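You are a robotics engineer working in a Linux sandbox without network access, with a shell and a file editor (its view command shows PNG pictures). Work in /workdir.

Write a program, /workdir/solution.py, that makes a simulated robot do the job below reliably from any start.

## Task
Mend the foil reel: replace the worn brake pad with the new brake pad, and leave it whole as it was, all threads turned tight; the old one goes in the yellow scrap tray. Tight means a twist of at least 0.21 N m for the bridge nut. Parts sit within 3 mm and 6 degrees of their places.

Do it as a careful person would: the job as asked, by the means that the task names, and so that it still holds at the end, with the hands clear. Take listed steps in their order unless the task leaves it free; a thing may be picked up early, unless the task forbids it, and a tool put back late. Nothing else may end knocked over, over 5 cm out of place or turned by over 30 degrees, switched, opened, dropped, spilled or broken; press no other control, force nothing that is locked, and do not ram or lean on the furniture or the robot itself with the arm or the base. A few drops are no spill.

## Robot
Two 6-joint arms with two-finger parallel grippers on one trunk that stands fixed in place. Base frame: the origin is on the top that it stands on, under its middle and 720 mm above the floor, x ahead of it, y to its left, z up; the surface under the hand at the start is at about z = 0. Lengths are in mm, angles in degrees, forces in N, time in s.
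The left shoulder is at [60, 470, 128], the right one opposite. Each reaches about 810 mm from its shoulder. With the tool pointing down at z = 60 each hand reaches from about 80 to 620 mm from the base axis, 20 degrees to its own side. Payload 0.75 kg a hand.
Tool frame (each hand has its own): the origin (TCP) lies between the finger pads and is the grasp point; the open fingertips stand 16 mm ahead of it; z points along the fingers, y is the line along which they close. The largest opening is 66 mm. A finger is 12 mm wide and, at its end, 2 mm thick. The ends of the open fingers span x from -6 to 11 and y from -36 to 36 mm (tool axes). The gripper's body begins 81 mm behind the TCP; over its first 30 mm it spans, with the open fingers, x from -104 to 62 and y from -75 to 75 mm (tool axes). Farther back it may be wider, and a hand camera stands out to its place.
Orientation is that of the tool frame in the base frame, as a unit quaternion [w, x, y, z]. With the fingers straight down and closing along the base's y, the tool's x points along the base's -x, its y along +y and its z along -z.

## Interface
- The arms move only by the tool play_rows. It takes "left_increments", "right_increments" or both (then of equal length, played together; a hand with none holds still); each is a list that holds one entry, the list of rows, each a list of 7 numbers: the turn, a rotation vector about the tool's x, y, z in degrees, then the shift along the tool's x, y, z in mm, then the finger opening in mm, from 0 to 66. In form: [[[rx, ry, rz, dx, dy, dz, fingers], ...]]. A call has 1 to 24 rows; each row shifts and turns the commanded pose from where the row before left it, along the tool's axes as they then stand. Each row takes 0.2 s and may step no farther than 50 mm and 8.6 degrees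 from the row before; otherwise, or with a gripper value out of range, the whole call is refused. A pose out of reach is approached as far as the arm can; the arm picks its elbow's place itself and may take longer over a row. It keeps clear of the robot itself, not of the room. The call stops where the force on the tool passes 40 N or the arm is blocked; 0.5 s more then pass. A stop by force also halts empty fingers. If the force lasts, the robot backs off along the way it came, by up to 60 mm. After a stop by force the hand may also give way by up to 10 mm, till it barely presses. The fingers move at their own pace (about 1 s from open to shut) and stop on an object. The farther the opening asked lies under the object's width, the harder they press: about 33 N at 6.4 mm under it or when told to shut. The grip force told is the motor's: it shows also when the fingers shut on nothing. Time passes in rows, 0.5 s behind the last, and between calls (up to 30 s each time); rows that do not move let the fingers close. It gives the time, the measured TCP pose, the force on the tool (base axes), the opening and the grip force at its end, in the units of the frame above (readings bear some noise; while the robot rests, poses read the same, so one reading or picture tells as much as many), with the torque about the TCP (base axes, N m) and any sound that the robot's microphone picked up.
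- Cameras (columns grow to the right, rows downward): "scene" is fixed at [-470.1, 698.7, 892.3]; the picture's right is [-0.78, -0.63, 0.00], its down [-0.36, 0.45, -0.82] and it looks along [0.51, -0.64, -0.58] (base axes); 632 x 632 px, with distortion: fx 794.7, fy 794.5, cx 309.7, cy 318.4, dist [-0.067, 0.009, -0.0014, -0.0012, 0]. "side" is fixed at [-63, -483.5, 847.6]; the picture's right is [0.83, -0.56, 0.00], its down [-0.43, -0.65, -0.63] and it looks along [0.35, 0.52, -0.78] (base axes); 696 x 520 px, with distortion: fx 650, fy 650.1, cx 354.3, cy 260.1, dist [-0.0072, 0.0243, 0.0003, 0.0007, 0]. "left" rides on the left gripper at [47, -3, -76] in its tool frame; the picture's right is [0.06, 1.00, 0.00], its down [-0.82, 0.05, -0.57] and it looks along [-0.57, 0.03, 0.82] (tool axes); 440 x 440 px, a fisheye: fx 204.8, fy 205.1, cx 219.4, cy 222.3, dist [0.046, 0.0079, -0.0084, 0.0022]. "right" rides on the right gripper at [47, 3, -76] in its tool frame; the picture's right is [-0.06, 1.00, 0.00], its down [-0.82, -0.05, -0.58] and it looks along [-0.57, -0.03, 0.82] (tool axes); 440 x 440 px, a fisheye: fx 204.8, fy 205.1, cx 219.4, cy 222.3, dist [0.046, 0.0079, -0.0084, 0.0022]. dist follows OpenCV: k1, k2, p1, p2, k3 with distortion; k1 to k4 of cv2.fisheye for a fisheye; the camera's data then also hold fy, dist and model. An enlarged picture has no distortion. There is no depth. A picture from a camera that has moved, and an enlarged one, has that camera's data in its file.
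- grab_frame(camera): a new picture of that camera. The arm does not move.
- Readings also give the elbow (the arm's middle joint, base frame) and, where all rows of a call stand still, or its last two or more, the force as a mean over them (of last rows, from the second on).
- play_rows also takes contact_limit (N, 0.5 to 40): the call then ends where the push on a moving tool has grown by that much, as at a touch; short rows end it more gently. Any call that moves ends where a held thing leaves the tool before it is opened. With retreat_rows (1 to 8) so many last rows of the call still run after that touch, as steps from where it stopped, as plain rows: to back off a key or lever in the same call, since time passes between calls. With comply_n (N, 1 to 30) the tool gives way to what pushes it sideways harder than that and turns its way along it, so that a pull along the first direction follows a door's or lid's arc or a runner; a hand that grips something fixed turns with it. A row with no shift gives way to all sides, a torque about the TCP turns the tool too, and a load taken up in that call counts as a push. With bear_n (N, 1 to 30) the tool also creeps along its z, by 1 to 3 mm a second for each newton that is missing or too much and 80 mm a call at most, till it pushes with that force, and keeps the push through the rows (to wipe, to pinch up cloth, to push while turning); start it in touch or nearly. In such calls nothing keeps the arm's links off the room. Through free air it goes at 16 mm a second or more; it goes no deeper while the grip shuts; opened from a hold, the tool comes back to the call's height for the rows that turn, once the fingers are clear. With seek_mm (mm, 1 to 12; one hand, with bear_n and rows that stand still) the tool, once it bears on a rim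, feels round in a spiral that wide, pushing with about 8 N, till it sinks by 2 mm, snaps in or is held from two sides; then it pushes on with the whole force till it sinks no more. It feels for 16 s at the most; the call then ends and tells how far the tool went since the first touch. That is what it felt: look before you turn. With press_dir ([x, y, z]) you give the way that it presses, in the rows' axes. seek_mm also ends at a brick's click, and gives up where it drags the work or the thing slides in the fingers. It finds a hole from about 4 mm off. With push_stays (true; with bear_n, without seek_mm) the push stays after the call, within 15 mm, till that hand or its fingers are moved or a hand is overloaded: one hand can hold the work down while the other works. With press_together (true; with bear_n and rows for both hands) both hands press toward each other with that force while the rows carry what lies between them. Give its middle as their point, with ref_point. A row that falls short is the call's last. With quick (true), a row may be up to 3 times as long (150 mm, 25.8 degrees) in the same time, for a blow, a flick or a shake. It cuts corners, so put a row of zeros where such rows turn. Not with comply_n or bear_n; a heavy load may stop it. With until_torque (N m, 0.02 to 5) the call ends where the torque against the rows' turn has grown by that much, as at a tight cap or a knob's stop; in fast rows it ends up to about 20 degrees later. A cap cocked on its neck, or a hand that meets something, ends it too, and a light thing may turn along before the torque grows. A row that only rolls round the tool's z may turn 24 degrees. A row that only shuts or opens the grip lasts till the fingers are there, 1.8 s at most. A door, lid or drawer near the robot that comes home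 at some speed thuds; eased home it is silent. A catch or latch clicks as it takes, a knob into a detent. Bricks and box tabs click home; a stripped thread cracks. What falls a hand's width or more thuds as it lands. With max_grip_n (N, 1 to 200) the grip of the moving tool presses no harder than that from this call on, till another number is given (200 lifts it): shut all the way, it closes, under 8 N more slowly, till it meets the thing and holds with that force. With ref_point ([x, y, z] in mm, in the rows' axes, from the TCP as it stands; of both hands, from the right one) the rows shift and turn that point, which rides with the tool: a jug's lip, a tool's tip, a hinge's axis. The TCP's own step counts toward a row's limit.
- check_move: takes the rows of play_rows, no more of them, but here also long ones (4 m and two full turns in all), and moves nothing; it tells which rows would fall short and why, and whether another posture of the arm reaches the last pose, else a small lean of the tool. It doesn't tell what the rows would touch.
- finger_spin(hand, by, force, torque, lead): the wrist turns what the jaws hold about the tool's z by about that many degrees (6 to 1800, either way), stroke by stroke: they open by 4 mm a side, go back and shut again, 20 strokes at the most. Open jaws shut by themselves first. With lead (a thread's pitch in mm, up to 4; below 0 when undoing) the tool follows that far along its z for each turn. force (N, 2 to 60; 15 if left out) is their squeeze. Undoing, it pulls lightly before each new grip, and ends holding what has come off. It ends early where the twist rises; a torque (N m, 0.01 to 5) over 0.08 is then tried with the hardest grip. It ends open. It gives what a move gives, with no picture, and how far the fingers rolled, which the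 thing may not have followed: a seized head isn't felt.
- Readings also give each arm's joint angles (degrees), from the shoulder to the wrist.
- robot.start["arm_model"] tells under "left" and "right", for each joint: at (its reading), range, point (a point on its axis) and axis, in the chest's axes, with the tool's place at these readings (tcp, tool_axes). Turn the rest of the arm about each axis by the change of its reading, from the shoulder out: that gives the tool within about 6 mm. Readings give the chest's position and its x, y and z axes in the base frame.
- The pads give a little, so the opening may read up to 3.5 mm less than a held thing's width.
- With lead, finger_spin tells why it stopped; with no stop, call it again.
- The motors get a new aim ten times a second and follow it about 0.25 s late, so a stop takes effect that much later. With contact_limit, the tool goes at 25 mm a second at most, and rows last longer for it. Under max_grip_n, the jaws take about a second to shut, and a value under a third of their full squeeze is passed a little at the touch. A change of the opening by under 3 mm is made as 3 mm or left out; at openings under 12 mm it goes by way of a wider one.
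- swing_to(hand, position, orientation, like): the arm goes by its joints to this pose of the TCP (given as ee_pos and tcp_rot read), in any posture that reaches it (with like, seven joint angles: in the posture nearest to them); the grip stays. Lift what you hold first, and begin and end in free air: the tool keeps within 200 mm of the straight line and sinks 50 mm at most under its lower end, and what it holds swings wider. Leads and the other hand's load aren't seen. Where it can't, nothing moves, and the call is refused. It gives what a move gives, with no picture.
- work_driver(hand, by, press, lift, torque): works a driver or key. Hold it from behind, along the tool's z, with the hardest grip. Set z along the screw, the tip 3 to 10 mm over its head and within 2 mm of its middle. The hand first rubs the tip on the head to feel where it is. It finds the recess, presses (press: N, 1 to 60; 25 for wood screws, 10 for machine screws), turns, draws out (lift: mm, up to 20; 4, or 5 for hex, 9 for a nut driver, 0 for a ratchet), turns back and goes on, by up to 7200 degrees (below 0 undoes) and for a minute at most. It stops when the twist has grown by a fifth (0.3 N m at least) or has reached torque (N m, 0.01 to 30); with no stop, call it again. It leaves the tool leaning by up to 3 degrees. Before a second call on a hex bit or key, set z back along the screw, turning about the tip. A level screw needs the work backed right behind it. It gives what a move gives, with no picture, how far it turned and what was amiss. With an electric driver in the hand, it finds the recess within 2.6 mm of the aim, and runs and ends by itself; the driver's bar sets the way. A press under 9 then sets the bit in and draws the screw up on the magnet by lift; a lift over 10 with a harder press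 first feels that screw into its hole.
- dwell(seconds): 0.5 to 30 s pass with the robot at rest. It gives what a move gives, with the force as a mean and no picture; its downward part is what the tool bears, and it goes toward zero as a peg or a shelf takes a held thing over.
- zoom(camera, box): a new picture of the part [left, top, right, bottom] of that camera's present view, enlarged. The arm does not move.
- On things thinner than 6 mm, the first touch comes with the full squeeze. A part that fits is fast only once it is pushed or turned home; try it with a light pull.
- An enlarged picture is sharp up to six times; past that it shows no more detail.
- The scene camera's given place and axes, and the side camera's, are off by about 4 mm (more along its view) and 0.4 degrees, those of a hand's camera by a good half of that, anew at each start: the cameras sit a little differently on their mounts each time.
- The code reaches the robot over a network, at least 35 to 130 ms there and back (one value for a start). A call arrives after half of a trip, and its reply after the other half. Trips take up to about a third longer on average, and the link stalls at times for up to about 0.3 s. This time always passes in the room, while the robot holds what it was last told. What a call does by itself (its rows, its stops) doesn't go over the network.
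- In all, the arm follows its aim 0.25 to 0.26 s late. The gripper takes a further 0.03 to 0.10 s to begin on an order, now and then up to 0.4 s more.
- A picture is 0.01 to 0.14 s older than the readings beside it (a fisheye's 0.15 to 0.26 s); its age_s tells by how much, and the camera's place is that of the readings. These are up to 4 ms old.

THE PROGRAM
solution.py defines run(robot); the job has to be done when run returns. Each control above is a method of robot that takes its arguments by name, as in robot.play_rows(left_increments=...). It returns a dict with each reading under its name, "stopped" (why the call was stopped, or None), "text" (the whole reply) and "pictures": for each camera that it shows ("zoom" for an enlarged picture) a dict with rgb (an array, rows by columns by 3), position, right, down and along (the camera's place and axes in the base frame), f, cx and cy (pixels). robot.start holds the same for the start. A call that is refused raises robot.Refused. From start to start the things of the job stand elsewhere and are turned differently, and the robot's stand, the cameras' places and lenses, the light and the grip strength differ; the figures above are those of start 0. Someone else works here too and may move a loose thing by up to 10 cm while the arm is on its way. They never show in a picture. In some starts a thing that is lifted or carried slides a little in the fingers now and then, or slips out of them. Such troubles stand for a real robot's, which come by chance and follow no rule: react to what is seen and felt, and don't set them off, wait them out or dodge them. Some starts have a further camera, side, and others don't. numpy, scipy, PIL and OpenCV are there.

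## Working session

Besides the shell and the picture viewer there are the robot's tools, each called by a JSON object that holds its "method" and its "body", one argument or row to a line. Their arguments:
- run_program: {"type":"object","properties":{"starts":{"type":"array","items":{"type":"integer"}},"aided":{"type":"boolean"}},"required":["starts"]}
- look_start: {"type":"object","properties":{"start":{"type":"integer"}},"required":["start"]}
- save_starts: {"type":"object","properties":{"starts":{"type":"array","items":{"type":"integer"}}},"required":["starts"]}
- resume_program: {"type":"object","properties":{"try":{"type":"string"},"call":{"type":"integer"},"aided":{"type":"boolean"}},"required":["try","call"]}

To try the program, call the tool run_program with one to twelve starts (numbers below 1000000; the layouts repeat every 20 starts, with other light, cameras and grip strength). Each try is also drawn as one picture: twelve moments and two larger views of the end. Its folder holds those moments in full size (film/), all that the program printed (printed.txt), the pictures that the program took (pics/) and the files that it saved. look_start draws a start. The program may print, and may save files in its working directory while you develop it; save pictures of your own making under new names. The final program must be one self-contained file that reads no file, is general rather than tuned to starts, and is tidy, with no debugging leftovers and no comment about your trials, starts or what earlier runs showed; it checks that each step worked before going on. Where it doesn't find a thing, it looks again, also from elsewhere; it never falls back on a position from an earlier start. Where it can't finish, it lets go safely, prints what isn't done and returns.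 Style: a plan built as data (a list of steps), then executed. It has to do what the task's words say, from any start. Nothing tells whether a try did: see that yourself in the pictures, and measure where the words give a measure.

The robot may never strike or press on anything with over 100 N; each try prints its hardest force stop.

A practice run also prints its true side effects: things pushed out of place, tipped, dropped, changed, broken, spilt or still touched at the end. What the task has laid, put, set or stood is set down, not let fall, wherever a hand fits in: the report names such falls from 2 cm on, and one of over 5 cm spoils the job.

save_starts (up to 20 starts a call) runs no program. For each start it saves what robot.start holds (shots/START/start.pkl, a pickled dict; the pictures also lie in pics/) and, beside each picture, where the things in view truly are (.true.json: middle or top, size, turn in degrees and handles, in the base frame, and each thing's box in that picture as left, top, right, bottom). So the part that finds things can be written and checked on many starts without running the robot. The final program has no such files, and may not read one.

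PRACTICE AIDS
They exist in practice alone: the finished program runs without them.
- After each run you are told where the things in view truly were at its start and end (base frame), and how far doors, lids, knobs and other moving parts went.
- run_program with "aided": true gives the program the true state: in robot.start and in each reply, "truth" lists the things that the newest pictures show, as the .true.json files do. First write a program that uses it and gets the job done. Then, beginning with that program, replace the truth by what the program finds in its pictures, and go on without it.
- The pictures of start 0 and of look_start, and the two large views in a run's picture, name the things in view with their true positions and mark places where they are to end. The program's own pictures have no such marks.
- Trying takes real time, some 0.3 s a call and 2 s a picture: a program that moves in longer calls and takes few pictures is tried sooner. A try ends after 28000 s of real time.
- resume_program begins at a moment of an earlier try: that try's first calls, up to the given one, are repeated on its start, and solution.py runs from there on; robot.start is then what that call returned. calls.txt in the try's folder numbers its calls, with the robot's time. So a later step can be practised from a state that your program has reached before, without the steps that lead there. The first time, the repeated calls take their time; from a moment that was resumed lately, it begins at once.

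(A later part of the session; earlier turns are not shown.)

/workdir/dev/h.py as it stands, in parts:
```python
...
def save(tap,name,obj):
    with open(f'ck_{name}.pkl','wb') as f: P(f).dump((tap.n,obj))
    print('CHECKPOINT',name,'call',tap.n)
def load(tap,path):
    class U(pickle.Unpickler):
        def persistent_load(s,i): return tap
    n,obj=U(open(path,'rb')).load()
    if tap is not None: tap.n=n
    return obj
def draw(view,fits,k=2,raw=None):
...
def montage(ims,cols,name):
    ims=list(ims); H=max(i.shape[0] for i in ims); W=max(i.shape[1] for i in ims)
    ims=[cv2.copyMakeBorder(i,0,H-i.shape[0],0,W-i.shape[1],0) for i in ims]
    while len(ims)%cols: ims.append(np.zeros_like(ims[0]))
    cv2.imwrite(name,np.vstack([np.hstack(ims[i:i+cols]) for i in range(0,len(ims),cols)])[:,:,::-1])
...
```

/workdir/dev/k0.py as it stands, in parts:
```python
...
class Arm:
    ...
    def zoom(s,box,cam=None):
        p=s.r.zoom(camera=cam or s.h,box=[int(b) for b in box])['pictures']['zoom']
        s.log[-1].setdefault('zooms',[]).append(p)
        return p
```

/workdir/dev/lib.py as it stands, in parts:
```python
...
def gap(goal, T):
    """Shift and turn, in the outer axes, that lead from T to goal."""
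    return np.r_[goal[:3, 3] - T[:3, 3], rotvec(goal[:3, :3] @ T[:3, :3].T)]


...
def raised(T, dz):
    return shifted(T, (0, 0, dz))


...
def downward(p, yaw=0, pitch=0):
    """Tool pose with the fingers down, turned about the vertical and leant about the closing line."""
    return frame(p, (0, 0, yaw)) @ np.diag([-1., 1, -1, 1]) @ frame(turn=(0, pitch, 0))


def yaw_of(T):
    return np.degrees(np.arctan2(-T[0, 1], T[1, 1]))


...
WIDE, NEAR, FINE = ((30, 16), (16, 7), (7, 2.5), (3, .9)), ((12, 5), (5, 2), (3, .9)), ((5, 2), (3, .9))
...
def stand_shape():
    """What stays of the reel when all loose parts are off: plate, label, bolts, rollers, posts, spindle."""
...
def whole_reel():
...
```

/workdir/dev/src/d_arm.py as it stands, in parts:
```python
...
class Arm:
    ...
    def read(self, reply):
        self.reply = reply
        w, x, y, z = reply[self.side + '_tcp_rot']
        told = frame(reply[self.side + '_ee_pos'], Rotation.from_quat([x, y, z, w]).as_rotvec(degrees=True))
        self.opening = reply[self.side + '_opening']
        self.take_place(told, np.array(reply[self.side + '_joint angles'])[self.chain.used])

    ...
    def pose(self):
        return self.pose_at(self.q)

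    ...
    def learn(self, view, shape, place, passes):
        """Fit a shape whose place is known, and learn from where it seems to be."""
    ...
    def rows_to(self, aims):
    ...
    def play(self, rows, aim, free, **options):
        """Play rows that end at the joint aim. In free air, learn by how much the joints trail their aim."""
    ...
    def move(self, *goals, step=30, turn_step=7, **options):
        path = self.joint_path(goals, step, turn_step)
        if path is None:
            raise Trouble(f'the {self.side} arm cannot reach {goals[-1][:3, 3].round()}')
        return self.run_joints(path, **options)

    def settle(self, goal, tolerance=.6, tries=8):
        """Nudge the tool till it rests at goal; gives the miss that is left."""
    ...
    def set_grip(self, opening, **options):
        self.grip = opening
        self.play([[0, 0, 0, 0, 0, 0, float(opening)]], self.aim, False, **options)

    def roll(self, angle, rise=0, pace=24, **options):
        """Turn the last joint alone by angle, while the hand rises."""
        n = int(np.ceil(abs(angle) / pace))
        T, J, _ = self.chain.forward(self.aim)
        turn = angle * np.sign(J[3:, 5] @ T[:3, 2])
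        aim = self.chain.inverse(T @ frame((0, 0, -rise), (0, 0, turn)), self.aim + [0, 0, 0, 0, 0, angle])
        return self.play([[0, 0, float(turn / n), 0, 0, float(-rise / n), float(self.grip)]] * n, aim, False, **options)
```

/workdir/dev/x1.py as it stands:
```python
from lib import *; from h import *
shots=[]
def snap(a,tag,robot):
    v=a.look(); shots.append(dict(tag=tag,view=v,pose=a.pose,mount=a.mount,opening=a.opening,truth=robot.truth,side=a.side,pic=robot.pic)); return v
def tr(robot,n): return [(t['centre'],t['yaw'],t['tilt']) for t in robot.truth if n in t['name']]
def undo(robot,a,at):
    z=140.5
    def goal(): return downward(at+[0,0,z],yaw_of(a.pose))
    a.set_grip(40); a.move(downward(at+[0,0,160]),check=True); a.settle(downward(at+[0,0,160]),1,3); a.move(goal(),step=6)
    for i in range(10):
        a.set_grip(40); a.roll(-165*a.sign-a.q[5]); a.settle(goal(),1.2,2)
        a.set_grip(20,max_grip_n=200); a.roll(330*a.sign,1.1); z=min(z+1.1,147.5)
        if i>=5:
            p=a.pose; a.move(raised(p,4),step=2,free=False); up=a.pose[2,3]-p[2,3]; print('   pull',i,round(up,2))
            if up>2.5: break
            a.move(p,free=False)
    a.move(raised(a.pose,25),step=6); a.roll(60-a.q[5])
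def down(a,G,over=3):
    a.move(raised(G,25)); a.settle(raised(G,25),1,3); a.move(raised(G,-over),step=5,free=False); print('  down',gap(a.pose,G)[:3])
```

View /workdir/runs/016_start6/film.png

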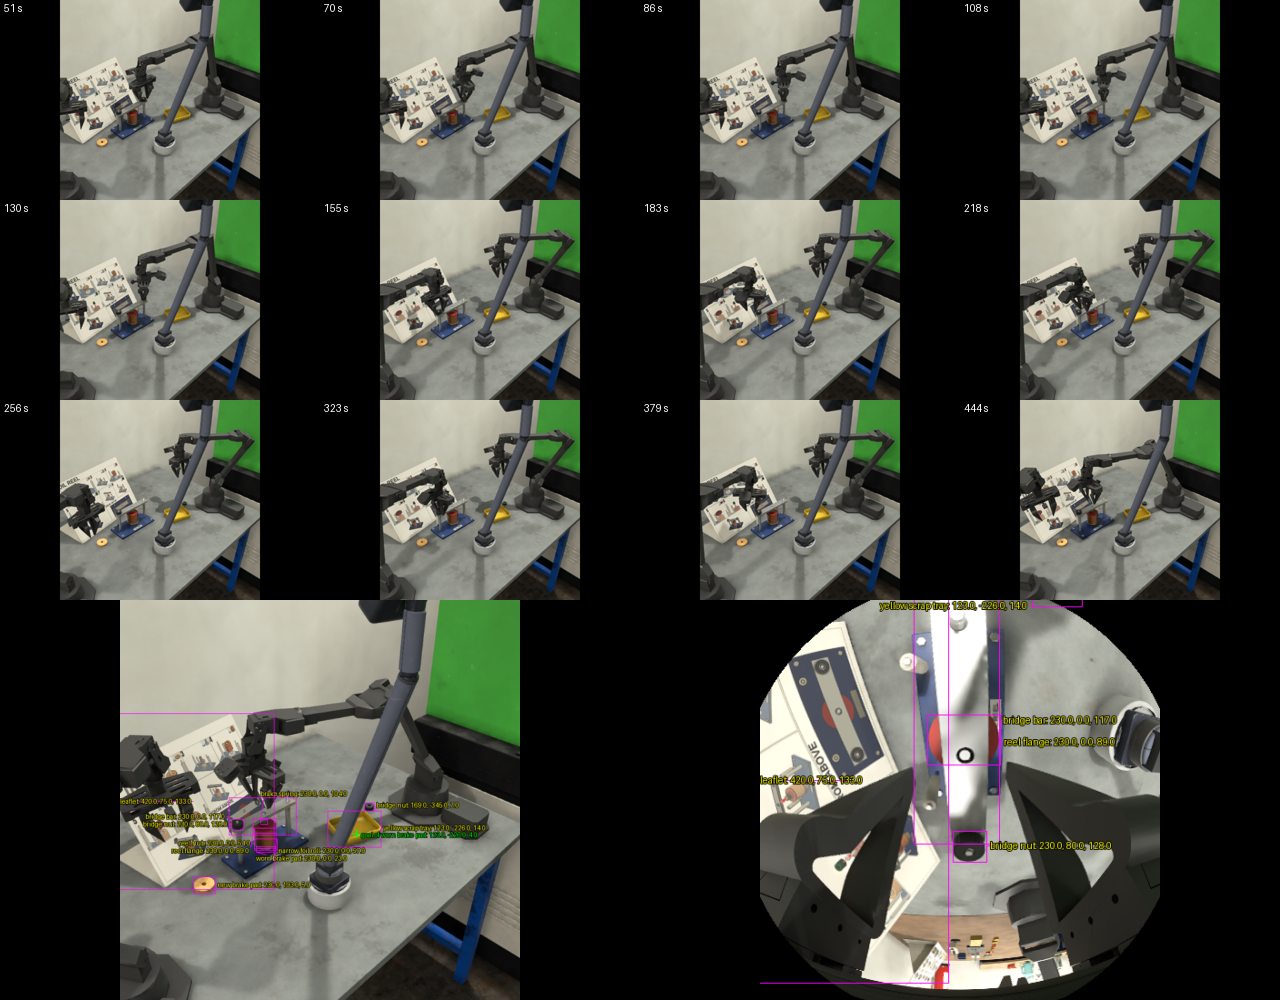

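```bash
cd /workdir; python - <<'E'
import re
t=open('runs/015_start6/tap.txt').read().split('== ')[1:]
for b in t:
    L=b.split('\n'); 
    if 'left_inc' in L[0]:
        g=lambda k:[l.split(': ')[1] for l in L if l.startswith(k)]
        print(L[0][:90],g('left_ee'),g('left_force'),g('left_ft'),g('left_open'),g('left_joint'))
E
```

```text
116 play_rows {'left_increments': 1} stopped=None ['[195.1, 332.3, 202.0]'] ['[0.2, -1.0, 0.6]'] ['[0.04, 0.1, 0.01]'] ['39.9'] ['[43.7, -32.1, 0.0, 124.5, 1.8, 87.1, 13.5]']
117 check_move {'left_increments': 9} stopped=None [] [] [] [] []
118 play_rows {'left_increments': 9} stopped=None ['[226.1, 83.7, 157.4]'] ['[-2.9, 6.6, -1.3]'] ['[-0.03, -0.07, -0.08]'] ['39.9'] ['[66.3, 13.1, 0.0, 86.4, 1.0, 80.9, 66.2]']
119 play_rows {'left_increments': 1} stopped=None ['[227.5, 80.4, 160.0]'] ['[-4.2, 7.2, -1.7]'] ['[-0.08, -0.08, -0.07]'] ['39.9'] ['[66.3, 13.8, 0.0, 84.9, 1.0, 81.8, 66.3]']
120 play_rows {'left_increments': 1} stopped=None ['[229.5, 79.4, 159.6]'] ['[2.3, -5.5, -0.3]'] ['[0.06, 0.02, 0.01]'] ['39.9'] ['[66.0, 13.9, 0.0, 84.9, 1.3, 81.5, 66.3]']
121 play_rows {'left_increments': 1} stopped=None ['[229.7, 79.4, 160.2]'] ['[3.9, -8.7, 0.8]'] ['[0.04, -0.03, -0.06]'] ['39.9'] ['[65.9, 13.6, 0.0, 85.1, 1.3, 81.1, 66.3]']
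122 play_rows {'left_increments': 4} stopped=None ['[229.2, 80.2, 139.8]'] ['[0.1, -1.5, 3.3]'] ['[0.08, 0.01, 0.01]'] ['39.9'] ['[65.9, 14.1, 0.0, 88.4, 1.5, 77.2, 66.4]']
123 play_rows {'left_increments': 1} stopped=None ['[229.2, 80.3, 139.5]'] ['[-0.8, -0.4, 4.0]'] ['[0.09, -0.03, 0.03]'] ['39.9'] ['[65.9, 14.1, 0.0, 88.5, 1.5, 77.1, 66.4]']
124 play_rows {'left_increments': 5} stopped=None ['[229.4, 81.5, 136.7]'] ['[0.7, -2.3, 2.4]'] ['[0.05, -0.03, -0.05]'] ['39.9'] ['[65.8, 14.3, 0.0, 88.7, 1.3, 77.0, 164.3]']
125 play_rows {'left_increments': 1} stopped=None ['[229.0, 83.0, 138.0]'] ['[0.9, -1.9, -3.3]'] ['[0.07, 0.03, 0.09]'] ['39.9'] ['[65.8, 14.2, 0.0, 88.6, 1.3, 77.6, 164.5]']
126 play_rows {'left_increments': 1} stopped=None ['[229.1, 82.6, 139.6]'] ['[0.2, -1.1, -3.2]'] ['[0.06, 0.07, 0.1]'] ['39.9'] ['[65.8, 14.0, 0.0, 88.6, 1.3, 77.5, 164.4]']
127 play_rows {'left_increments': 1, 'max_grip_n': 200} stopped=None ['[228.5, 81.7, 139.6]'] ['[-0.6, 1.8, -3.3]'] ['[-0.26, 0.14, 0.11]'] ['26.6'] ['[65.9, 14.0, 0.0, 88.6, 1.3, 77.4, 164.3]']
128 play_rows {'left_increments': 14} stopped=stopped in row 11 (left hand): the held thin ['[238.7, 87.5, 143.8]'] ['[-0.8, 1.7, -1.0]'] ['[-0.11, -0.03, -0.07]'] ['20.3'] ['[64.8, 13.7, 0.0, 88.1, 0.4, 78.3, -82.6]']
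129 play_rows {'left_increments': 1} stopped=None ['[239.2, 86.5, 144.1]'] ['[2.1, -3.5, 1.5]'] ['[0.06, 0.09, -0.02]'] ['40.2'] ['[64.8, 13.7, 0.0, 88.1, 0.4, 77.9, -82.6]']
130 play_rows {'left_increments': 11} stopped=None ['[234.1, 88.3, 142.5]'] ['[-1.9, 2.7, -0.6]'] ['[0.19, 0.19, -0.11]'] ['40.6'] ['[65.2, 13.7, 0.0, 88.4, 0.7, 78.6, 164.5]']
131 play_rows {'left_increments': 1} stopped=None ['[228.2, 81.6, 140.4]'] ['[-1.7, 5.4, -0.7]'] ['[0.04, -0.05, -0.06]'] ['40.2'] ['[66.1, 14.0, 0.0, 88.4, 1.1, 77.6, 165.7]']
132 play_rows {'left_increments': 1, 'max_grip_n': 200} stopped=None ['[228.9, 81.6, 139.3]'] ['[-2.1, 8.2, -0.8]'] ['[-0.16, -0.1, -0.09]'] ['26.9'] ['[66.0, 14.2, 0.0, 88.4, 1.1, 77.6, 165.7]']
133 play_rows {'left_increments': 14} stopped=stopped in row 6 (left hand): the held thing ['[208.8, 79.2, 140.7]'] ['[-1.3, 2.4, 0.0]'] ['[-0.04, -0.06, -0.09]'] ['20.3'] ['[68.0, 14.4, 0.0, 87.8, 2.4, 79.9, 47.0]']
134 play_rows {'left_increments': 1} stopped=None ['[209.0, 78.7, 140.7]'] ['[-1.0, 2.2, -0.2]'] ['[-0.09, -0.08, -0.01]'] ['40.2'] ['[68.0, 14.4, 0.0, 87.8, 2.4, 79.8, 47.3]']
135 play_rows {'left_increments': 5} stopped=None ['[203.6, 63.0, 144.4]'] ['[3.1, -16.3, -4.5]'] ['[0.06, 0.12, -0.77]'] ['40.9'] ['[69.2, 14.6, 0.0, 86.9, 3.1, 77.3, 163.1]']
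136 play_rows {'left_increments': 1} stopped=None ['[203.6, 64.3, 144.3]'] ['[-0.9, -21.7, 0.3]'] ['[-0.05, 0.18, -0.23]'] ['39.5'] ['[69.2, 14.3, 0.0, 87.4, 2.9, 76.9, 160.8]']
137 play_rows {'left_increments': 1} stopped=None ['[204.3, 64.7, 144.2]'] ['[-7.3, -30.6, -1.3]'] ['[-0.4, -0.09, -0.41]'] ['38.8'] ['[69.1, 14.1, 0.0, 87.6, 2.9, 76.7, 159.5]']
138 play_rows {'left_increments': 1, 'max_grip_n': 200} stopped=None ['[213.6, 65.0, 144.3]'] ['[-2.4, -32.8, -6.8]'] ['[-0.18, 0.16, -0.46]'] ['19.6'] ['[68.0, 14.1, 0.0, 87.6, 2.7, 75.8, 159.3]']
139 play_rows {'left_increments': 14} stopped=None ['[247.6, 102.1, 143.5]'] ['[-1.7, 4.7, -2.2]'] ['[-0.06, -0.05, 0.08]'] ['19.9'] ['[63.0, 12.9, 0.0, 89.4, -0.1, 79.1, -168.7]']
140 play_rows {'left_increments': 1} stopped=None ['[255.1, 107.8, 143.9]'] ['[2.3, 2.3, 3.9]'] ['[-0.03, 0.07, 0.0]'] ['39.2'] ['[62.0, 12.9, 0.0, 89.4, -0.6, 79.7, -169.1]']
141 play_rows {'left_increments': 14} stopped=stopped in row 12 (left hand): the force on  ['[221.9, 115.8, 147.2]'] ['[-0.5, 3.5, 3.7]'] ['[-0.05, 0.08, 0.04]'] ['39.2'] ['[64.9, 11.7, 0.0, 90.6, 1.1, 84.3, 67.2]']
142 play_rows {'left_increments': 1} stopped=stopped in row 1 (left hand): the force on th ['[223.0, 115.9, 147.4]'] ['[0.1, -0.6, 0.6]'] ['[-0.11, -0.12, 0.07]'] ['38.5'] ['[65.0, 12.0, 0.0, 90.2, 0.7, 84.7, 66.5]']
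143 play_rows {'left_increments': 1} stopped=stopped in row 1 (left hand): the force on th ['[222.7, 114.6, 147.8]'] ['[1.5, -3.2, 0.4]'] ['[0.07, -0.02, 0.09]'] ['36.0'] ['[65.0, 12.3, 0.0, 89.8, 0.8, 85.0, 67.3]']
144 play_rows {'left_increments': 1, 'max_grip_n': 200} stopped=None ['[223.7, 112.0, 147.2]'] ['[2.6, -3.2, 1.2]'] ['[0.06, 0.05, -0.01]'] ['19.6'] ['[65.0, 12.3, 0.0, 89.8, 0.9, 84.1, 67.3]']
145 play_rows {'left_increments': 14} stopped=None ['[221.9, 112.2, 147.3]'] ['[-0.3, 1.0, -1.2]'] ['[-0.03, -0.07, 0.07]'] ['19.6'] ['[65.3, 12.2, 0.0, 89.9, 0.6, 84.3, -175.1]']
146 play_rows {'left_increments': 1} stopped=None ['[222.4, 111.5, 147.1]'] ['[1.7, -2.7, 0.8]'] ['[0.02, 0.05, 0.05]'] ['39.5'] ['[65.3, 12.2, 0.0, 89.9, 0.6, 84.1, -175.2]']
147 play_rows {'left_increments': 15} stopped=None ['[220.5, 111.8, 147.7]'] ['[0.9, 0.1, -0.1]'] ['[0.01, 0.08, -0.05]'] ['39.5'] ['[65.5, 12.2, 0.0, 89.8, 0.7, 84.4, 164.1]']
148 play_rows {'left_increments': 1} stopped=None ['[224.5, 84.4, 144.9]'] ['[-3.2, 7.4, -0.4]'] ['[0.1, -0.06, -0.09]'] ['39.5'] ['[66.4, 14.1, 0.0, 87.4, 1.0, 80.1, 164.7]']
149 play_rows {'left_increments': 1} stopped=None ['[226.6, 78.6, 144.7]'] ['[0.5, -0.9, 1.9]'] ['[0.08, 0.03, -0.05]'] ['39.5'] ['[66.4, 14.3, 0.0, 87.2, 1.1, 78.6, 164.7]']
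150 play_rows {'left_increments': 1, 'max_grip_n': 200} stopped=None ['[229.2, 78.4, 144.6]'] ['[1.3, -1.9, 3.3]'] ['[0.09, -0.13, -0.01]'] ['26.6'] ['[66.2, 14.3, 0.0, 87.2, 1.0, 78.2, 164.8]']
151 play_rows {'left_increments': 14} stopped=stopped in row 4 (left hand): the held thing ['[215.6, 73.5, 144.6]'] ['[-1.0, 2.9, -1.1]'] ['[-0.04, -0.07, -0.02]'] ['20.6'] ['[67.5, 14.3, 0.0, 87.2, 2.4, 78.5, 82.9]']
152 play_rows {'left_increments': 1} stopped=None ['[215.8, 73.1, 144.7]'] ['[-0.4, 1.0, 0.2]'] ['[0.06, 0.09, -0.01]'] ['39.5'] ['[67.5, 14.3, 0.0, 87.2, 2.3, 78.4, 82.9]']
153 play_rows {'left_increments': 4} stopped=None ['[215.4, 65.1, 145.2]'] ['[4.5, -9.9, -7.3]'] ['[0.03, 0.13, -0.51]'] ['40.2'] ['[67.9, 14.4, 0.0, 87.0, 2.6, 76.5, 163.5]']
154 play_rows {'left_increments': 1} stopped=None ['[215.6, 65.7, 145.3]'] ['[2.7, -19.9, -5.5]'] ['[-0.43, -0.06, -0.2]'] ['39.5'] ['[67.8, 14.4, 0.0, 87.0, 2.5, 76.7, 161.7]']
155 play_rows {'left_increments': 1} stopped=stopped in row 1 (left hand): the force on th ['[215.5, 66.0, 145.3]'] ['[-0.9, 2.8, -3.0]'] ['[-0.13, 0.01, -0.01]'] ['39.9'] ['[67.8, 14.2, 0.0, 87.3, 2.5, 76.4, 161.0]']
156 play_rows {'left_increments': 1, 'max_grip_n': 200} stopped=None ['[223.0, 66.1, 146.4]'] ['[1.8, 0.1, -3.7]'] ['[-0.16, -0.09, -0.04]'] ['20.3'] ['[67.1, 14.2, 0.0, 87.1, 2.1, 75.8, 160.9]']
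157 play_rows {'left_increments': 14} stopped=None ['[209.2, 63.6, 146.3]'] ['[-0.6, -2.4, 2.0]'] ['[0.07, 0.03, 0.05]'] ['19.6'] ['[68.5, 14.2, 0.0, 87.1, 2.9, 76.7, -168.4]']
158 play_rows {'left_increments': 2} stopped=None ['[209.2, 64.9, 148.1]'] ['[-1.0, -1.7, -4.4]'] ['[-0.14, -0.03, -0.07]'] ['19.6'] ['[68.5, 14.2, 0.0, 86.8, 2.8, 77.3, -168.6]']
159 play_rows {'left_increments': 1} stopped=None ['[209.6, 64.5, 147.3]'] ['[3.2, -8.7, 1.4]'] ['[0.09, -0.04, -0.11]'] ['19.6'] ['[68.5, 13.9, 0.0, 87.3, 2.8, 76.5, -168.4]']
160 play_rows {'left_increments': 1} stopped=None ['[200.9, 60.1, 147.9]'] ['[-3.2, 0.4, -2.6]'] ['[-0.19, -0.01, 0.03]'] ['38.8'] ['[69.5, 13.9, 0.0, 87.2, 3.4, 76.2, -168.4]']
161 play_rows {'left_increments': 14} stopped=None ['[212.8, 64.9, 150.2]'] ['[2.5, -5.0, 2.2]'] ['[0.05, -0.08, -0.11]'] ['39.5'] ['[68.1, 13.6, 0.0, 87.1, 2.8, 76.5, 164.7]']
162 play_rows {'left_increments': 1} stopped=None ['[215.4, 71.3, 150.5]'] ['[-1.9, -8.5, 9.1]'] ['[-0.19, -0.15, -0.01]'] ['39.2'] ['[67.6, 13.5, 0.0, 87.2, 2.3, 77.8, 163.0]']
163 play_rows {'left_increments': 1} stopped=None ['[220.9, 77.6, 150.7]'] ['[-1.7, -7.5, 9.5]'] ['[0.21, -0.29, -0.07]'] ['39.2'] ['[66.8, 13.5, 0.0, 87.2, 2.0, 78.9, 162.8]']
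164 play_rows {'left_increments': 1, 'max_grip_n': 200} stopped=None ['[228.3, 86.3, 143.2]'] ['[-2.3, -5.1, 10.0]'] ['[0.06, 0.01, 0.0]'] ['26.9'] ['[65.6, 13.9, 0.0, 88.0, 1.6, 79.3, 162.8]']
165 play_rows {'left_increments': 14} stopped=stopped in row 5 (left hand): the held thing ['[253.2, 90.0, 141.9]'] ['[-1.0, 4.1, -0.7]'] ['[-0.03, -0.09, -0.07]'] ['20.3'] ['[63.1, 14.4, 0.0, 87.6, 0.0, 78.0, 59.2]']
166 play_rows {'left_increments': 2} stopped=None ['[253.0, 91.7, 143.4]'] ['[1.4, -2.7, -2.8]'] ['[-0.06, 0.01, -0.09]'] ['20.6'] ['[63.0, 14.3, 0.0, 87.3, -0.1, 78.7, 59.5]']
167 play_rows {'left_increments': 1} stopped=None ['[253.1, 91.2, 143.9]'] ['[2.9, -6.1, 1.1]'] ['[0.06, 0.04, 0.05]'] ['20.6'] ['[63.0, 14.1, 0.0, 87.7, -0.1, 78.0, 59.4]']
168 play_rows {'left_increments': 1} stopped=None ['[253.1, 90.7, 143.7]'] ['[0.1, -1.1, 0.0]'] ['[0.08, 0.04, -0.02]'] ['40.6'] ['[63.0, 14.1, 0.0, 87.7, 0.0, 77.8, 59.4]']
169 play_rows {'left_increments': 5} stopped=None ['[250.3, 107.7, 143.5]'] ['[-7.9, 22.2, 9.9]'] ['[-0.21, 0.05, -0.94]'] ['41.6'] ['[62.6, 13.3, 0.0, 88.9, -0.5, 80.9, 162.1]']
170 play_rows {'left_increments': 1} stopped=None ['[249.0, 108.2, 143.4]'] ['[-2.2, 28.7, 2.2]'] ['[-0.16, 0.1, -0.7]'] ['39.9'] ['[62.8, 13.3, 0.0, 88.9, -0.8, 81.2, 163.9]']
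171 play_rows {'left_increments': 1} stopped=stopped in row 1 (left hand): the force on th ['[249.2, 108.6, 143.6]'] ['[-0.7, 0.1, -0.3]'] ['[0.08, -0.03, 0.02]'] ['40.2'] ['[62.8, 13.4, 0.0, 88.7, -0.8, 81.5, 164.0]']
172 play_rows {'left_increments': 1, 'max_grip_n': 200} stopped=None ['[248.4, 106.7, 143.3]'] ['[1.9, -3.5, 1.7]'] ['[0.01, 0.08, 0.0]'] ['20.6'] ['[62.9, 13.4, 0.0, 88.8, -0.7, 81.1, 164.0]']
173 play_rows {'left_increments': 14} stopped=None ['[248.6, 107.5, 143.5]'] ['[1.3, 0.2, -0.1]'] ['[0.03, 0.07, 0.06]'] ['20.6'] ['[62.9, 13.4, 0.0, 88.8, -0.8, 81.3, -165.3]']
174 play_rows {'left_increments': 2} stopped=None ['[248.4, 108.0, 145.9]'] ['[-0.9, 1.1, -4.3]'] ['[-0.08, 0.0, 0.07]'] ['20.6'] ['[62.9, 13.4, 0.0, 88.4, -0.9, 81.9, -165.6]']
175 play_rows {'left_increments': 1} stopped=None ['[249.1, 107.7, 144.1]'] ['[3.4, -6.9, 1.1]'] ['[0.03, 0.05, -0.05]'] ['20.6'] ['[62.9, 13.2, 0.0, 88.9, -0.9, 81.0, -165.0]']
176 play_rows {'left_increments': 1} stopped=None ['[252.0, 111.2, 144.4]'] ['[0.4, 4.0, 0.2]'] ['[-0.03, -0.01, 0.0]'] ['39.9'] ['[62.3, 13.2, 0.0, 89.0, -1.0, 81.5, -165.0]']
177 play_rows {'left_increments': 14} stopped=None ['[248.3, 112.0, 147.3]'] ['[-1.8, 7.5, -1.5]'] ['[-0.03, 0.2, -0.05]'] ['40.6'] ['[62.7, 12.2, 0.0, 89.7, -0.8, 81.1, 164.7]']
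178 play_rows {'left_increments': 1} stopped=None ['[247.3, 107.9, 146.8]'] ['[-5.5, 33.0, 6.4]'] ['[-0.07, 0.02, -0.72]'] ['39.9'] ['[63.0, 12.8, 0.0, 89.0, -0.7, 81.2, 166.2]']
179 play_rows {'left_increments': 1} stopped=stopped in row 1 (left hand): the force on th ['[247.6, 108.1, 147.0]'] ['[0.2, 1.1, -0.3]'] ['[0.02, -0.06, 0.03]'] ['40.2'] ['[62.9, 13.1, 0.0, 88.5, -0.7, 81.9, 166.3]']
180 play_rows {'left_increments': 1, 'max_grip_n': 200} stopped=None ['[248.1, 107.1, 146.9]'] ['[3.2, -4.3, 1.0]'] ['[0.07, 0.03, -0.03]'] ['20.3'] ['[62.9, 13.1, 0.0, 88.5, -0.7, 81.5, 166.3]']
181 play_rows {'left_increments': 14} stopped=None ['[247.8, 108.2, 146.6]'] ['[-1.1, 1.6, -1.9]'] ['[-0.04, -0.04, 0.06]'] ['20.3'] ['[62.9, 13.1, 0.0, 88.5, -0.8, 81.9, -163.0]']
182 play_rows {'left_increments': 2} stopped=None ['[248.0, 107.4, 149.5]'] ['[1.1, -2.5, -1.6]'] ['[0.03, -0.03, -0.07]'] ['20.3'] ['[63.0, 13.1, 0.0, 88.0, -0.8, 82.3, -163.3]']
183 play_rows {'left_increments': 5} stopped=None ['[247.9, 107.6, 171.5]'] ['[0.4, -0.5, -5.0]'] ['[-0.05, -0.08, 0.02]'] ['20.3'] ['[63.0, 12.4, 0.0, 84.7, -0.8, 86.4, -163.3]']
184 play_rows {'left_increments': 10} stopped=None ['[247.9, 106.8, 174.1]'] ['[2.0, -4.2, -1.7]'] ['[0.08, 0.0, -0.06]'] ['20.3'] ['[63.0, 12.3, 0.0, 84.3, -0.7, 86.6, 59.3]']
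186 play_rows {'left_increments': 7} stopped=None ['[150.8, 292.1, 175.6]'] ['[1.2, -4.9, 2.2]'] ['[-0.06, -0.09, -0.07]'] ['20.3'] ['[61.7, -30.4, 0.0, 128.4, 1.3, 81.2, 62.1]']
187 play_rows {'left_increments': 5} stopped=None ['[149.8, 290.9, 43.8]'] ['[0.7, 0.0, 2.5]'] ['[0.04, -0.05, -0.09]'] ['20.3'] ['[62.3, -17.5, 0.0, 146.4, 1.3, 51.0, 62.7]']
188 play_rows {'left_increments': 1} stopped=None ['[148.8, 291.0, 40.8]'] ['[1.8, 0.0, 3.2]'] ['[0.1, 0.0, -0.1]'] ['20.3'] ['[62.6, -17.1, 0.0, 146.8, 1.3, 50.2, 63.0]']
189 play_rows {'left_increments': 6} stopped=None ['[146.9, 292.3, 15.9]'] ['[-1.4, 4.2, 21.5]'] ['[0.28, 0.05, 0.09]'] ['20.6'] ['[62.8, -12.3, 0.0, 149.0, 1.6, 43.9, 63.2]']
190 play_rows {'left_increments': 1} stopped=None ['[147.2, 292.4, 16.0]'] ['[0.1, 1.6, 1.2]'] ['[-0.06, 0.01, -0.01]'] ['45.5'] ['[62.9, -12.4, 0.0, 149.0, 1.4, 44.0, 63.4]']
192 play_rows {'left_increments': 5} stopped=None ['[146.7, 292.9, 58.1]'] ['[-0.4, 0.1, -4.8]'] ['[-0.07, 0.02, 0.05]'] ['45.5'] ['[62.4, -20.1, 0.0, 145.2, 1.8, 55.2, 62.1]']
194 play_rows {'left_increments': 6} stopped=None ['[199.8, 331.9, 195.6]'] ['[-0.2, 0.0, -3.9]'] ['[-0.05, 0.01, 0.08]'] ['45.5'] ['[42.9, -30.7, 0.0, 124.7, 1.7, 86.2, 43.4]']
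```

```bash
cd /workdir; cat runs/010_start6/solution.py | head -50; python - <<'E'
import json,glob
for s in range(20):
    t=json.load(open(glob.glob(f'shots/{s}/**/*scene.true.json',recursive=True)[0]))
    t=t if isinstance(t,list) else t.get('things',t)
    d={}
    for f in glob.glob(f'shots/{s}/**/*.true.json',recursive=True):
        t=json.load(open(f)); t=t if isinstance(t,list) else t.get('things',t)
        for o in t: d[o['name']]=o
    g=lambda k:[(tuple(int(v) for v in o['centre'][:2]),int(o['yaw'])) for n,o in d.items() if k in n]
    print(s,g('bridge bar'),g('new'),g('tray'),g('leaf'),'side' if glob.glob(f'shots/{s}/**/*side.png',recursive=True) else '')
print([(n,o['size']) for n,o in d.items()])
E
```

```text
import sys,re; sys.path.insert(0,'/workdir/dev')
from lib import *; from h import *
def run(robot):
    robot=Tap(robot)
    c=[t for t in robot.truth if t['name']=='bridge bar'][0]['centre']; W=frame([c[0],c[1],0])
    A={h:Arm(robot,h) for h in ('left','right')}; S=whole_reel(); ims=[]
    for a in A.values():
        p=a.pose[:3,3]; a.move(downward([230,a.sign*max(300,abs(p[1])),p[2]]),downward([200,a.sign*330,200],a.sign*-30),check=True)
        a.mount,sup=a.find_mount(a.look())
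        rows=a.rows_to([a.aim]); T=a.chain.forward(a.aim)[0]; rows=[]
        for G in (downward([230,a.sign*80,200]),downward([0,a.sign*80,200])):
            d=untwist(inv(T)@G); rows.append([*map(float,d[3:]),*map(float,d[:3]),66]); T=G
        print(robot.check_move(**{a.side+'_increments':[rows]})['text'][:110])
    for a in A.values():
        s=a.sign
        for i,(p,yaw) in enumerate((((10,130,200),0),((10,90,180),-40),((10,80,165),20))):
            a.move(downward(W[:3,3]+np.array(p)*[1,s,1],s*yaw),check=True); v=a.look(); T=a.pose
            f=a.learn(v,S,W,WIDE if i==0 else NEAR); ims.append(draw(v,[f],1))
        G=downward(W[:3,3]+[0,s*80,160],0); a.move(G); n=robot.n; print('settle',a.settle(G),robot.n-n)
        v=a.look(); T=a.pose; f=a.learn(v,S,W,FINE); print(f.support,gap(a.pose,T)); ims.append(draw(v,[f],1))
        if a.side=='left': a.move(downward([200,a.sign*330,200],a.sign*-30))
    save(robot,'cal',(A,W))
    a=A['right']; G=downward(W[:3,3]+[0,-80,140.5],0); a.set_grip(44); n=robot.n; a.settle(raised(G,18)); a.move(G,step=6); print('down',gap(G,a.pose),a.settle(G),robot.n-n)
    v=a.look(); T=a.pose; f=a.learn(v,S,W,FINE); print(f.support,gap(a.pose,T)); ims.append(draw(v,[f],1)); a.settle(G)
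    save(robot,'atnut',(A,W))
    montage(ims,4,'m.png')
    for i in range(3):
        r=robot.finger_spin(hand='right',by=-720,force=20,torque=.6,lead=-1.25); a.read(r); print(brief(r,'right')); print(gap(a.pose,G)); a.look()
        print([ (t['name'],t['centre'],t['yaw']) for t in robot.truth if 'nut' in t['name']])
        if a.opening<30: break
0 [((280, -50), -90)] [((307, 183), 70)] [((162, -169), -60)] [((505, -58), -86)] side
1 [((180, 50), -90)] [((183, 218), -61)] [((148, -190), -98)] [((367, 10), -96)] side
2 [((130, 0), -90)] [((170, 214), 61)] [((122, -198), -162)] [((397, -55), -90)] side
3 [((280, 50), -90)] [((143, 225), 41)] [((332, -201), -104)] [((494, 121), -101)] side
4 [((280, 50), -90)] [((164, 114), 102)] [((323, -156), -74)] [((568, -89), -87)] side
5 [((280, 50), -90)] [((173, 129), 156)] [((147, -102), -92)] [((459, 51), -80)] side
6 [((230, 0), -90)] [((230, 193), 107)] [((123, -226), -109)] [((420, 75), -80)] side
7 [((180, 50), -90)] [((262, 179), -129)] [((123, -201), -68)] [((438, -7), -89)] side
8 [((180, -50), -90)] [((189, 117), 22)] [((132, -276), -96)] [((397, -76), -89)] side
9 [((230, 0), -90)] [((144, 216), -30)] [((96, -181), -65)] [((449, 23), -77)] side
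10 [((180, -50), -90)] [((371, 192), 148)] [((85, -253), -80)] [((422, -143), -83)] side
11 [((230, 50), -90)] [((425, 246), 99)] [((147, -157), -122)] [((505, -46), -92)] side
12 [((380, 50), -90)] [((509, 40), 89)] [((346, -208), -53)] [((656, 53), -87)] sideTraceback (most recent call last):
  File "<stdin>", line 10, in <module>
  File "<stdin>", line 9, in <lambda>
KeyError: 'centre'
```

```bash
cd /workdir; python - <<'E'
import json,glob
for s in range(12,20):
    d={}
    for f in glob.glob(f'shots/{s}/**/*.true.json',recursive=True):
        t=json.load(open(f)); t=t if isinstance(t,list) else t.get('things',t)
        for o in t:
            if 'centre' in o: d[o['name']]=o
            else: print('   ',s,f[-22:],o)
    g=lambda k:[(tuple(int(v) for v in o['centre'][:2]),int(o['yaw'])) for n,o in d.items() if k in n]
    print(s,g('bridge bar'),g('new'),g('tray'),g('leaf'),'side' if glob.glob(f'shots/{s}/**/*side.png',recursive=True) else '')
print([(n,o['size']) for n,o in d.items()])
E
cat > solution.py <<'E'
import sys,re; sys.path.insert(0,'/workdir/dev')
from x1 import *
def relax(a):
    aim=a.q+a.trail; a.play(a.rows_to([aim]),aim,False)
def run(robot):
    robot=Tap(robot); A,W=load(robot,'/workdir/runs/010_start6/ck_cal.pkl'); c=W[:3,3]; S=whole_reel()
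    for a in A.values():
        if not hasattr(a,'trail'): a.trail=a.aim-a.q-(a.play-a.SLACK); del a.play
    A['right'].move(downward([200,-330,200],30))
    for a,spot in ((A['left'],(150,300)),(A['right'],(260,-300))):
        at=c+[0,80*a.sign,0]; z=143
        def goal(): return downward(at+[0,0,z],yaw_of(a.pose))
        a.set_grip(42); a.move(downward(at+[0,0,165]),check=True); f=a.learn(snap(a,'nut on',robot),S,W,FINE); print(f.support)
        a.settle(downward(at+[0,0,165]),1,3); a.move(goal(),step=6); a.settle(goal(),.8,3)
        for i in range(10):
            if i: a.set_grip(42)
            g0=gap(a.pose,goal())
            if i%2==0: relax(a)
            g1=gap(a.pose,goal()); a.roll(-165*a.sign-a.q[5]); g2=gap(a.pose,goal()); n=robot.n; a.settle(goal(),1.2,2); n=robot.n-n
            g3=gap(a.pose,goal()); a.set_grip(20,max_grip_n=200); o=a.opening
            if i%2==0: relax(a)
            ok=a.roll(330*a.sign,1.1); z=min(z+1.1,150); g4=gap(a.pose,goal())
            print(i,'open',g0[:3],'relax',g1[:3],'back',g2[:3],n,g3[:3],o,ok,g4[:3])
            if i>=5:
                p=a.pose; a.move(raised(p,4),step=2,free=False); up=a.pose[2,3]-p[2,3]; print('   pull',i,round(up,2))
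                if up>2.5: break
                a.move(p,free=False)
        a.move(raised(a.pose,25),step=6); a.roll(60-a.q[5]); snap(a,'nut held',robot)
        a.move(downward([*spot,175])); down(a,downward([*spot,20.5])); a.set_grip(45); snap(a,'nut down',robot)
        a.move(downward([*spot,60]),step=10); snap(a,'nut table',robot); a.move(downward([200,330*a.sign,200])); snap(a,'nut far',robot); print(tr(robot,'nut'))
    save(robot,'nuts',(A,W))
    a=A['right']; S=stand_shape(); a.set_grip(50)
    G=downward(c+[0,0,129],90); a.move(raised(G,50),check=True); f=a.learn(snap(a,'bar on',robot),S,W,FINE); a.settle(raised(G,30)); a.move(G,step=6); a.settle(G,.8,3); snap(a,'bar open',robot)
    a.set_grip(20); print('bar grip',a.opening,gap(a.pose,G)); a.move(raised(G,25),step=3); print('bar up',gap(a.pose,raised(G,25)),a.reply['right_force']); snap(a,'bar held',robot); print(tr(robot,'bar'))
    a.move(raised(G,40),downward([380,-250,170],90)); snap(a,'bar held2',robot); down(a,downward([380,-250,17.5],90)); a.set_grip(50); a.move(downward([380,-250,70],90),step=10); snap(a,'bar table',robot);print(tr(robot,'bar'))
    a.move(downward([380,-250,180],90)); snap(a,'bar far',robot)
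    for yaw in (0,90): a.move(downward(c+[0,0,160],yaw)); f=a.learn(snap(a,'stack',robot),S,W,FINE); print(f.support); robot.zoom(camera='right',box=[160,90,280,210])
    save(robot,'bar',(A,W))
    pickle.dump(shots,open('shots.pkl','wb')); montage([draw(s['view'],[],1) for s in shots],4,'m.png')
E
```

```text
    12 ics/000_side.true.json {'name': 'yellow scrap tray', 'top': [346.0, -208.0, 4.0], 'size': [112.0, 92.0], 'yaw': -53.0}
    12 cs/000_scene.true.json {'name': 'yellow scrap tray', 'top': [346.0, -208.0, 4.0], 'size': [112.0, 92.0], 'yaw': -53.0}
    12 cs/000_right.true.json {'name': 'yellow scrap tray', 'top': [346.0, -208.0, 4.0], 'size': [112.0, 92.0], 'yaw': -53.0}
    12 ics/000_left.true.json {'name': 'yellow scrap tray', 'top': [346.0, -208.0, 4.0], 'size': [112.0, 92.0], 'yaw': -53.0}
12 [((380, 50), -90)] [((509, 40), 89)] [((346, -208), -53)] [((656, 53), -87)] side
    13 ics/000_side.true.json {'name': 'yellow scrap tray', 'top': [112.0, -161.0, 4.0], 'size': [112.0, 92.0], 'yaw': -83.0}
    13 cs/000_scene.true.json {'name': 'yellow scrap tray', 'top': [112.0, -161.0, 4.0], 'size': [112.0, 92.0], 'yaw': -83.0}
    13 cs/000_right.true.json {'name': 'yellow scrap tray', 'top': [112.0, -161.0, 4.0], 'size': [112.0, 92.0], 'yaw': -83.0}
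    13 ics/000_left.true.json {'name': 'yellow scrap tray', 'top': [112.0, -161.0, 4.0], 'size': [112.0, 92.0], 'yaw': -83.0}
13 [((180, 50), -90)] [((163, 259), -61)] [] [((431, -54), -97)] side
    14 ics/000_side.true.json {'name': 'yellow scrap tray', 'top': [240.0, -247.0, 4.0], 'size': [112.0, 92.0], 'yaw': -111.0}
    14 cs/000_scene.true.json {'name': 'yellow scrap tray', 'top': [240.0, -247.0, 4.0], 'size': [112.0, 92.0], 'yaw': -111.0}
    14 cs/000_right.true.json {'name': 'yellow scrap tray', 'top': [240.0, -247.0, 4.0], 'size': [112.0, 92.0], 'yaw': -111.0}
    14 ics/000_left.true.json {'name': 'yellow scrap tray', 'top': [240.0, -247.0, 4.0], 'size': [112.0, 92.0], 'yaw': -111.0}
14 [((180, 0), -90)] [((291, -18), 24)] [((240, -247), -111)] [((441, -3), -90)] side
    15 ics/000_side.true.json {'name': 'yellow scrap tray', 'top': [58.0, -145.0, 4.0], 'size': [112.0, 92.0], 'yaw': -115.0}
    15 cs/000_scene.true.json {'name': 'yellow scrap tray', 'top': [58.0, -145.0, 4.0], 'size': [112.0, 92.0], 'yaw': -115.0}
    15 cs/000_right.true.json {'name': 'yellow scrap tray', 'top': [58.0, -145.0, 4.0], 'size': [112.0, 92.0], 'yaw': -115.0}
    15 ics/000_left.true.json {'name': 'yellow scrap tray', 'top': [58.0, -145.0, 4.0], 'size': [112.0, 92.0], 'yaw': -115.0}
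15 [((130, 50), -90)] [((39, 197), -27)] [] [((361, 33), -77)] side
    16 ics/000_side.true.json {'name': 'yellow scrap tray', 'top': [135.0, -164.0, 4.0], 'size': [112.0, 92.0], 'yaw': -95.0}
    16 cs/000_scene.true.json {'name': 'yellow scrap tray', 'top': [135.0, -164.0, 4.0], 'size': [112.0, 92.0], 'yaw': -95.0}
    16 cs/000_right.true.json {'name': 'yellow scrap tray', 'top': [135.0, -164.0, 4.0], 'size': [112.0, 92.0], 'yaw': -95.0}
    16 ics/000_left.true.json {'name': 'yellow scrap tray', 'top': [135.0, -164.0, 4.0], 'size': [112.0, 92.0], 'yaw': -95.0}
16 [((180, 50), -90)] [((194, 254), -7)] [] [((410, 82), -83)] side
    17 ics/000_side.true.json {'name': 'yellow scrap tray', 'top': [63.0, -271.0, 4.0], 'size': [112.0, 92.0], 'yaw': -50.0}
    17 cs/000_scene.true.json {'name': 'yellow scrap tray', 'top': [63.0, -271.0, 4.0], 'size': [112.0, 92.0], 'yaw': -50.0}
    17 cs/000_right.true.json {'name': 'yellow scrap tray', 'top': [63.0, -271.0, 4.0], 'size': [112.0, 92.0], 'yaw': -50.0}
    17 ics/000_left.true.json {'name': 'yellow scrap tray', 'top': [63.0, -271.0, 4.0], 'size': [112.0, 92.0], 'yaw': -50.0}
17 [((180, -50), -90)] [((191, 138), -93)] [((63, -271), -50)] [((416, -134), -74)] side
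    18 ics/000_side.true.json {'name': 'yellow scrap tray', 'top': [44.0, -140.0, 4.0], 'size': [112.0, 92.0], 'yaw': -108.0}
    18 cs/000_scene.true.json {'name': 'yellow scrap tray', 'top': [44.0, -140.0, 4.0], 'size': [112.0, 92.0], 'yaw': -108.0}
    18 cs/000_right.true.json {'name': 'yellow scrap tray', 'top': [44.0, -140.0, 4.0], 'size': [112.0, 92.0], 'yaw': -108.0}
    18 ics/000_left.true.json {'name': 'yellow scrap tray', 'top': [44.0, -140.0, 4.0], 'size': [112.0, 92.0], 'yaw': -108.0}
18 [((180, 0), -90)] [((282, -5), 79)] [((44, -140), -108)] [((428, 41), -89)] side
    19 ics/000_side.true.json {'name': 'yellow scrap tray', 'top': [49.0, -178.0, 4.0], 'size': [112.0, 92.0], 'yaw': -101.0}
    19 cs/000_scene.true.json {'name': 'yellow scrap tray', 'top': [49.0, -178.0, 4.0], 'size': [112.0, 92.0], 'yaw': -101.0}
    19 cs/000_right.true.json {'name': 'yellow scrap tray', 'top': [49.0, -178.0, 4.0], 'size': [112.0, 92.0], 'yaw': -101.0}
    19 ics/000_left.true.json {'name': 'yellow scrap tray', 'top': [49.0, -178.0, 4.0], 'size': [112.0, 92.0], 'yaw': -101.0}
19 [((130, 0), -90)] [((172, 193), -96)] [((49, -178), -101)] [((335, -86), -83)] side
[('new brake pad', [50.0, 50.0, 9.0]), ('reel hub', [58.0, 58.0, 53.0]), ('narrow foil roll', [54.0, 54.0, 50.0]), ('reel flange', [58.0, 58.0, 14.0]), ('brake spring', [19.0, 19.0, 15.0]), ('bridge bar', [190.0, 30.0, 10.0]), ('bridge nut', [28.0, 28.0, 13.0]), ('worn brake pad', [50.0, 50.0, 9.0]), ('leaflet', [420.0, 193.0, 265.0]), ('yellow scrap tray', [120.0, 100.0, 28.0])]
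```

{"method": "resume_program", "body": {
  "try": "runs/010_start6",
  "call": 40,
  "aided": true
}}

```text
start 6: the program ran to its end; ended at 293 s after 168 calls; force stops 0; side effects: none; picture: runs/017_start6/film.png
truly, at the start (base frame, mm): new brake pad middle [230.0, 193.0, 5.0], turned 107.0 degrees; reel hub middle [230.0, 0.0, 54.0], turned -90.0 degrees; narrow foil roll middle [230.0, 0.0, 57.0], turned -90.0 degrees; reel flange middle [230.0, 0.0, 89.0], turned -90.0 degrees; brake spring middle [230.0, 0.0, 104.0], turned -90.0 degrees; bridge bar middle [230.0, 0.0, 117.0], turned -90.0 degrees; bridge nut middle [230.0, 80.0, 129.0], turned -90.0 degrees; bridge nut middle [230.0, -80.0, 129.0], turned -90.0 degrees; worn brake pad middle [230.0, 0.0, 23.0], turned -90.0 degrees; yellow scrap tray top [123.0, -226.0, 4.0], turned -109.0 degrees; leaflet middle [420.0, 75.0, 133.0], turned -80.0 degrees; yellow scrap tray middle [123.0, -226.0, 14.0], turned -109.0 degrees
truly, at the end (base frame, mm): new brake pad middle [230.0, 193.0, 5.0], turned 107.0 degrees; reel hub middle [230.0, 0.0, 54.0], turned -90.0 degrees; narrow foil roll middle [230.0, 0.0, 57.0], turned -90.0 degrees; reel flange middle [230.0, 0.0, 89.0], turned -90.0 degrees; brake spring middle [230.0, 0.0, 104.0], turned -90.0 degrees; bridge bar middle [379.0, -252.0, 5.0], turned -90.0 degrees; bridge nut middle [151.0, 299.0, 7.0], turned -47.0 degrees; bridge nut middle [259.0, -301.0, 7.0], turned -166.0 degrees; worn brake pad middle [230.0, 0.0, 23.0], turned -90.0 degrees; yellow scrap tray top [123.0, -226.0, 4.0], turned -109.0 degrees; leaflet middle [420.0, 75.0, 133.0], turned -80.0 degrees; yellow scrap tray middle [123.0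, -226.0, 14.0], turned -109.0 degrees
0.7599716474962952
0 open [-0.05 -0.2  -1.51] relax [ 0.24 -1.4  -1.5 ] back [ 0.26 -0.76 -1.23] 0 [ 0.26 -0.76 -1.23] 26.2 True [ 0.25 -1.18 -1.52]
1 open [ 0.06 -0.69 -1.41] relax [ 0.06 -0.69 -1.41] back [ 0.25 -1.18 -1.01] 2 [ 1.26  0.25 -0.84] 26.2 True [ 0.45 -0.37 -0.82]
2 open [ 0.16  0.54 -1.03] relax [-0.44  1.34 -0.84] back [-0.54  0.55 -1.15] 0 [-0.54  0.55 -1.15] 26.2 True [ 0.06  0.34 -1.13]
3 open [-0.04  0.64 -1.13] relax [-0.04  0.64 -1.13] back [-0.94  2.05 -1.36] 2 [ 0.75 -0.17  0.37] 26.2 True [ 0.26 -0.78  0.28]
4 open [-0.14  0.02  0.28] relax [-0.04 -0.18  0.38] back [ 0.76 -0.28  0.79] 0 [ 0.76 -0.28  0.79] 26.2 True [ 0.26 -0.29  0.49]
5 open [-0.04  0.21  0.69] relax [-0.04  0.21  0.69] back [0.07 0.31 0.99] 0 [0.07 0.31 0.99] 26.2 True [-0.13  1.02  1.28]
   pull 5 0.09
6 open [-0.23  1.32  1.28] relax [-0.23  1.32  1.38] back [0.77 1.01 1.7 ] 2 [ 0.46 -0.68  0.18] 26.2 True [ 0.06 -0.18  0.28]
   pull 6 3.7
  down [ 1.04 -1.07  1.68]
[([151.0, 299.0, 7.0], -47.0, 0), ([230.0, -80.0, 129.0], -90.0, 0)]
0.7015910687749783
0 open [-0.96  0.53 -0.17] relax [-2.36  0.6   0.08] back [-1.67  0.95  0.05] 2 [0.34 0.97 0.41] 26.2 True [0.28 0.46 0.11]
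1 open [0.18 0.37 0.21] relax [0.18 0.37 0.21] back [ 0.51 -0.63  1.1 ] 0 [ 0.51 -0.63  1.1 ] 26.6 True [-0.98 -0.55  0.86]
2 open [-0.1  -0.01  1.02] relax [-0.39 -0.42  1.08] back [-0.3  -0.12  1.41] 0 [-0.3  -0.12  1.41] 26.6 True [-0.28 -0.23  1.68]
3 open [-0.37 -0.43  1.68] relax [-0.37 -0.43  1.68] back [ 0.03 -0.61  2.1 ] 2 [0.5  0.32 1.54] 26.2 True [-0.11  0.46  1.26]
4 open [-0.02  0.75  1.15] relax [0.27 1.16 1.07] back [0.37 1.36 1.57] 1 [-0.1   0.23  0.23] 26.2 True [-0.4   0.03  0.02]
5 open [-0.39  0.03  0.02] relax [-0.39  0.03  0.02] back [0.01 0.04 0.53] 0 [0.01 0.04 0.53] 26.2 True [-0.39  0.15  0.62]
   pull 5 0.08
6 open [-0.    0.37  0.86] relax [-0.01  0.48  0.98] back [-0.02  1.19  2.07] 1 [-0.39  0.25 -0.2 ] 26.2 True [-0.37 -0.18 -0.16]
   pull 6 4.69
  down [-0.78 -1.72  1.55]
[([151.0, 299.0, 7.0], -47.0, 0), ([259.0, -301.0, 7.0], -166.0, 0)]
CHECKPOINT nuts call 177
bar grip 29.7 [-0.46  0.59  0.05 -0.11 -0.09  0.07]
bar up [-0.74  0.54 -2.95 -0.62  0.23  0.62] [-0.8, -0.1, -5.8]
[([230.0, -1.0, 139.0], -90.0, 1)]
  down [-0.54 -0.85  1.23]
[([379.0, -252.0, 5.0], -90.0, 0)]
0.744265469913354
0.721060306810804
CHECKPOINT bar call 208
```

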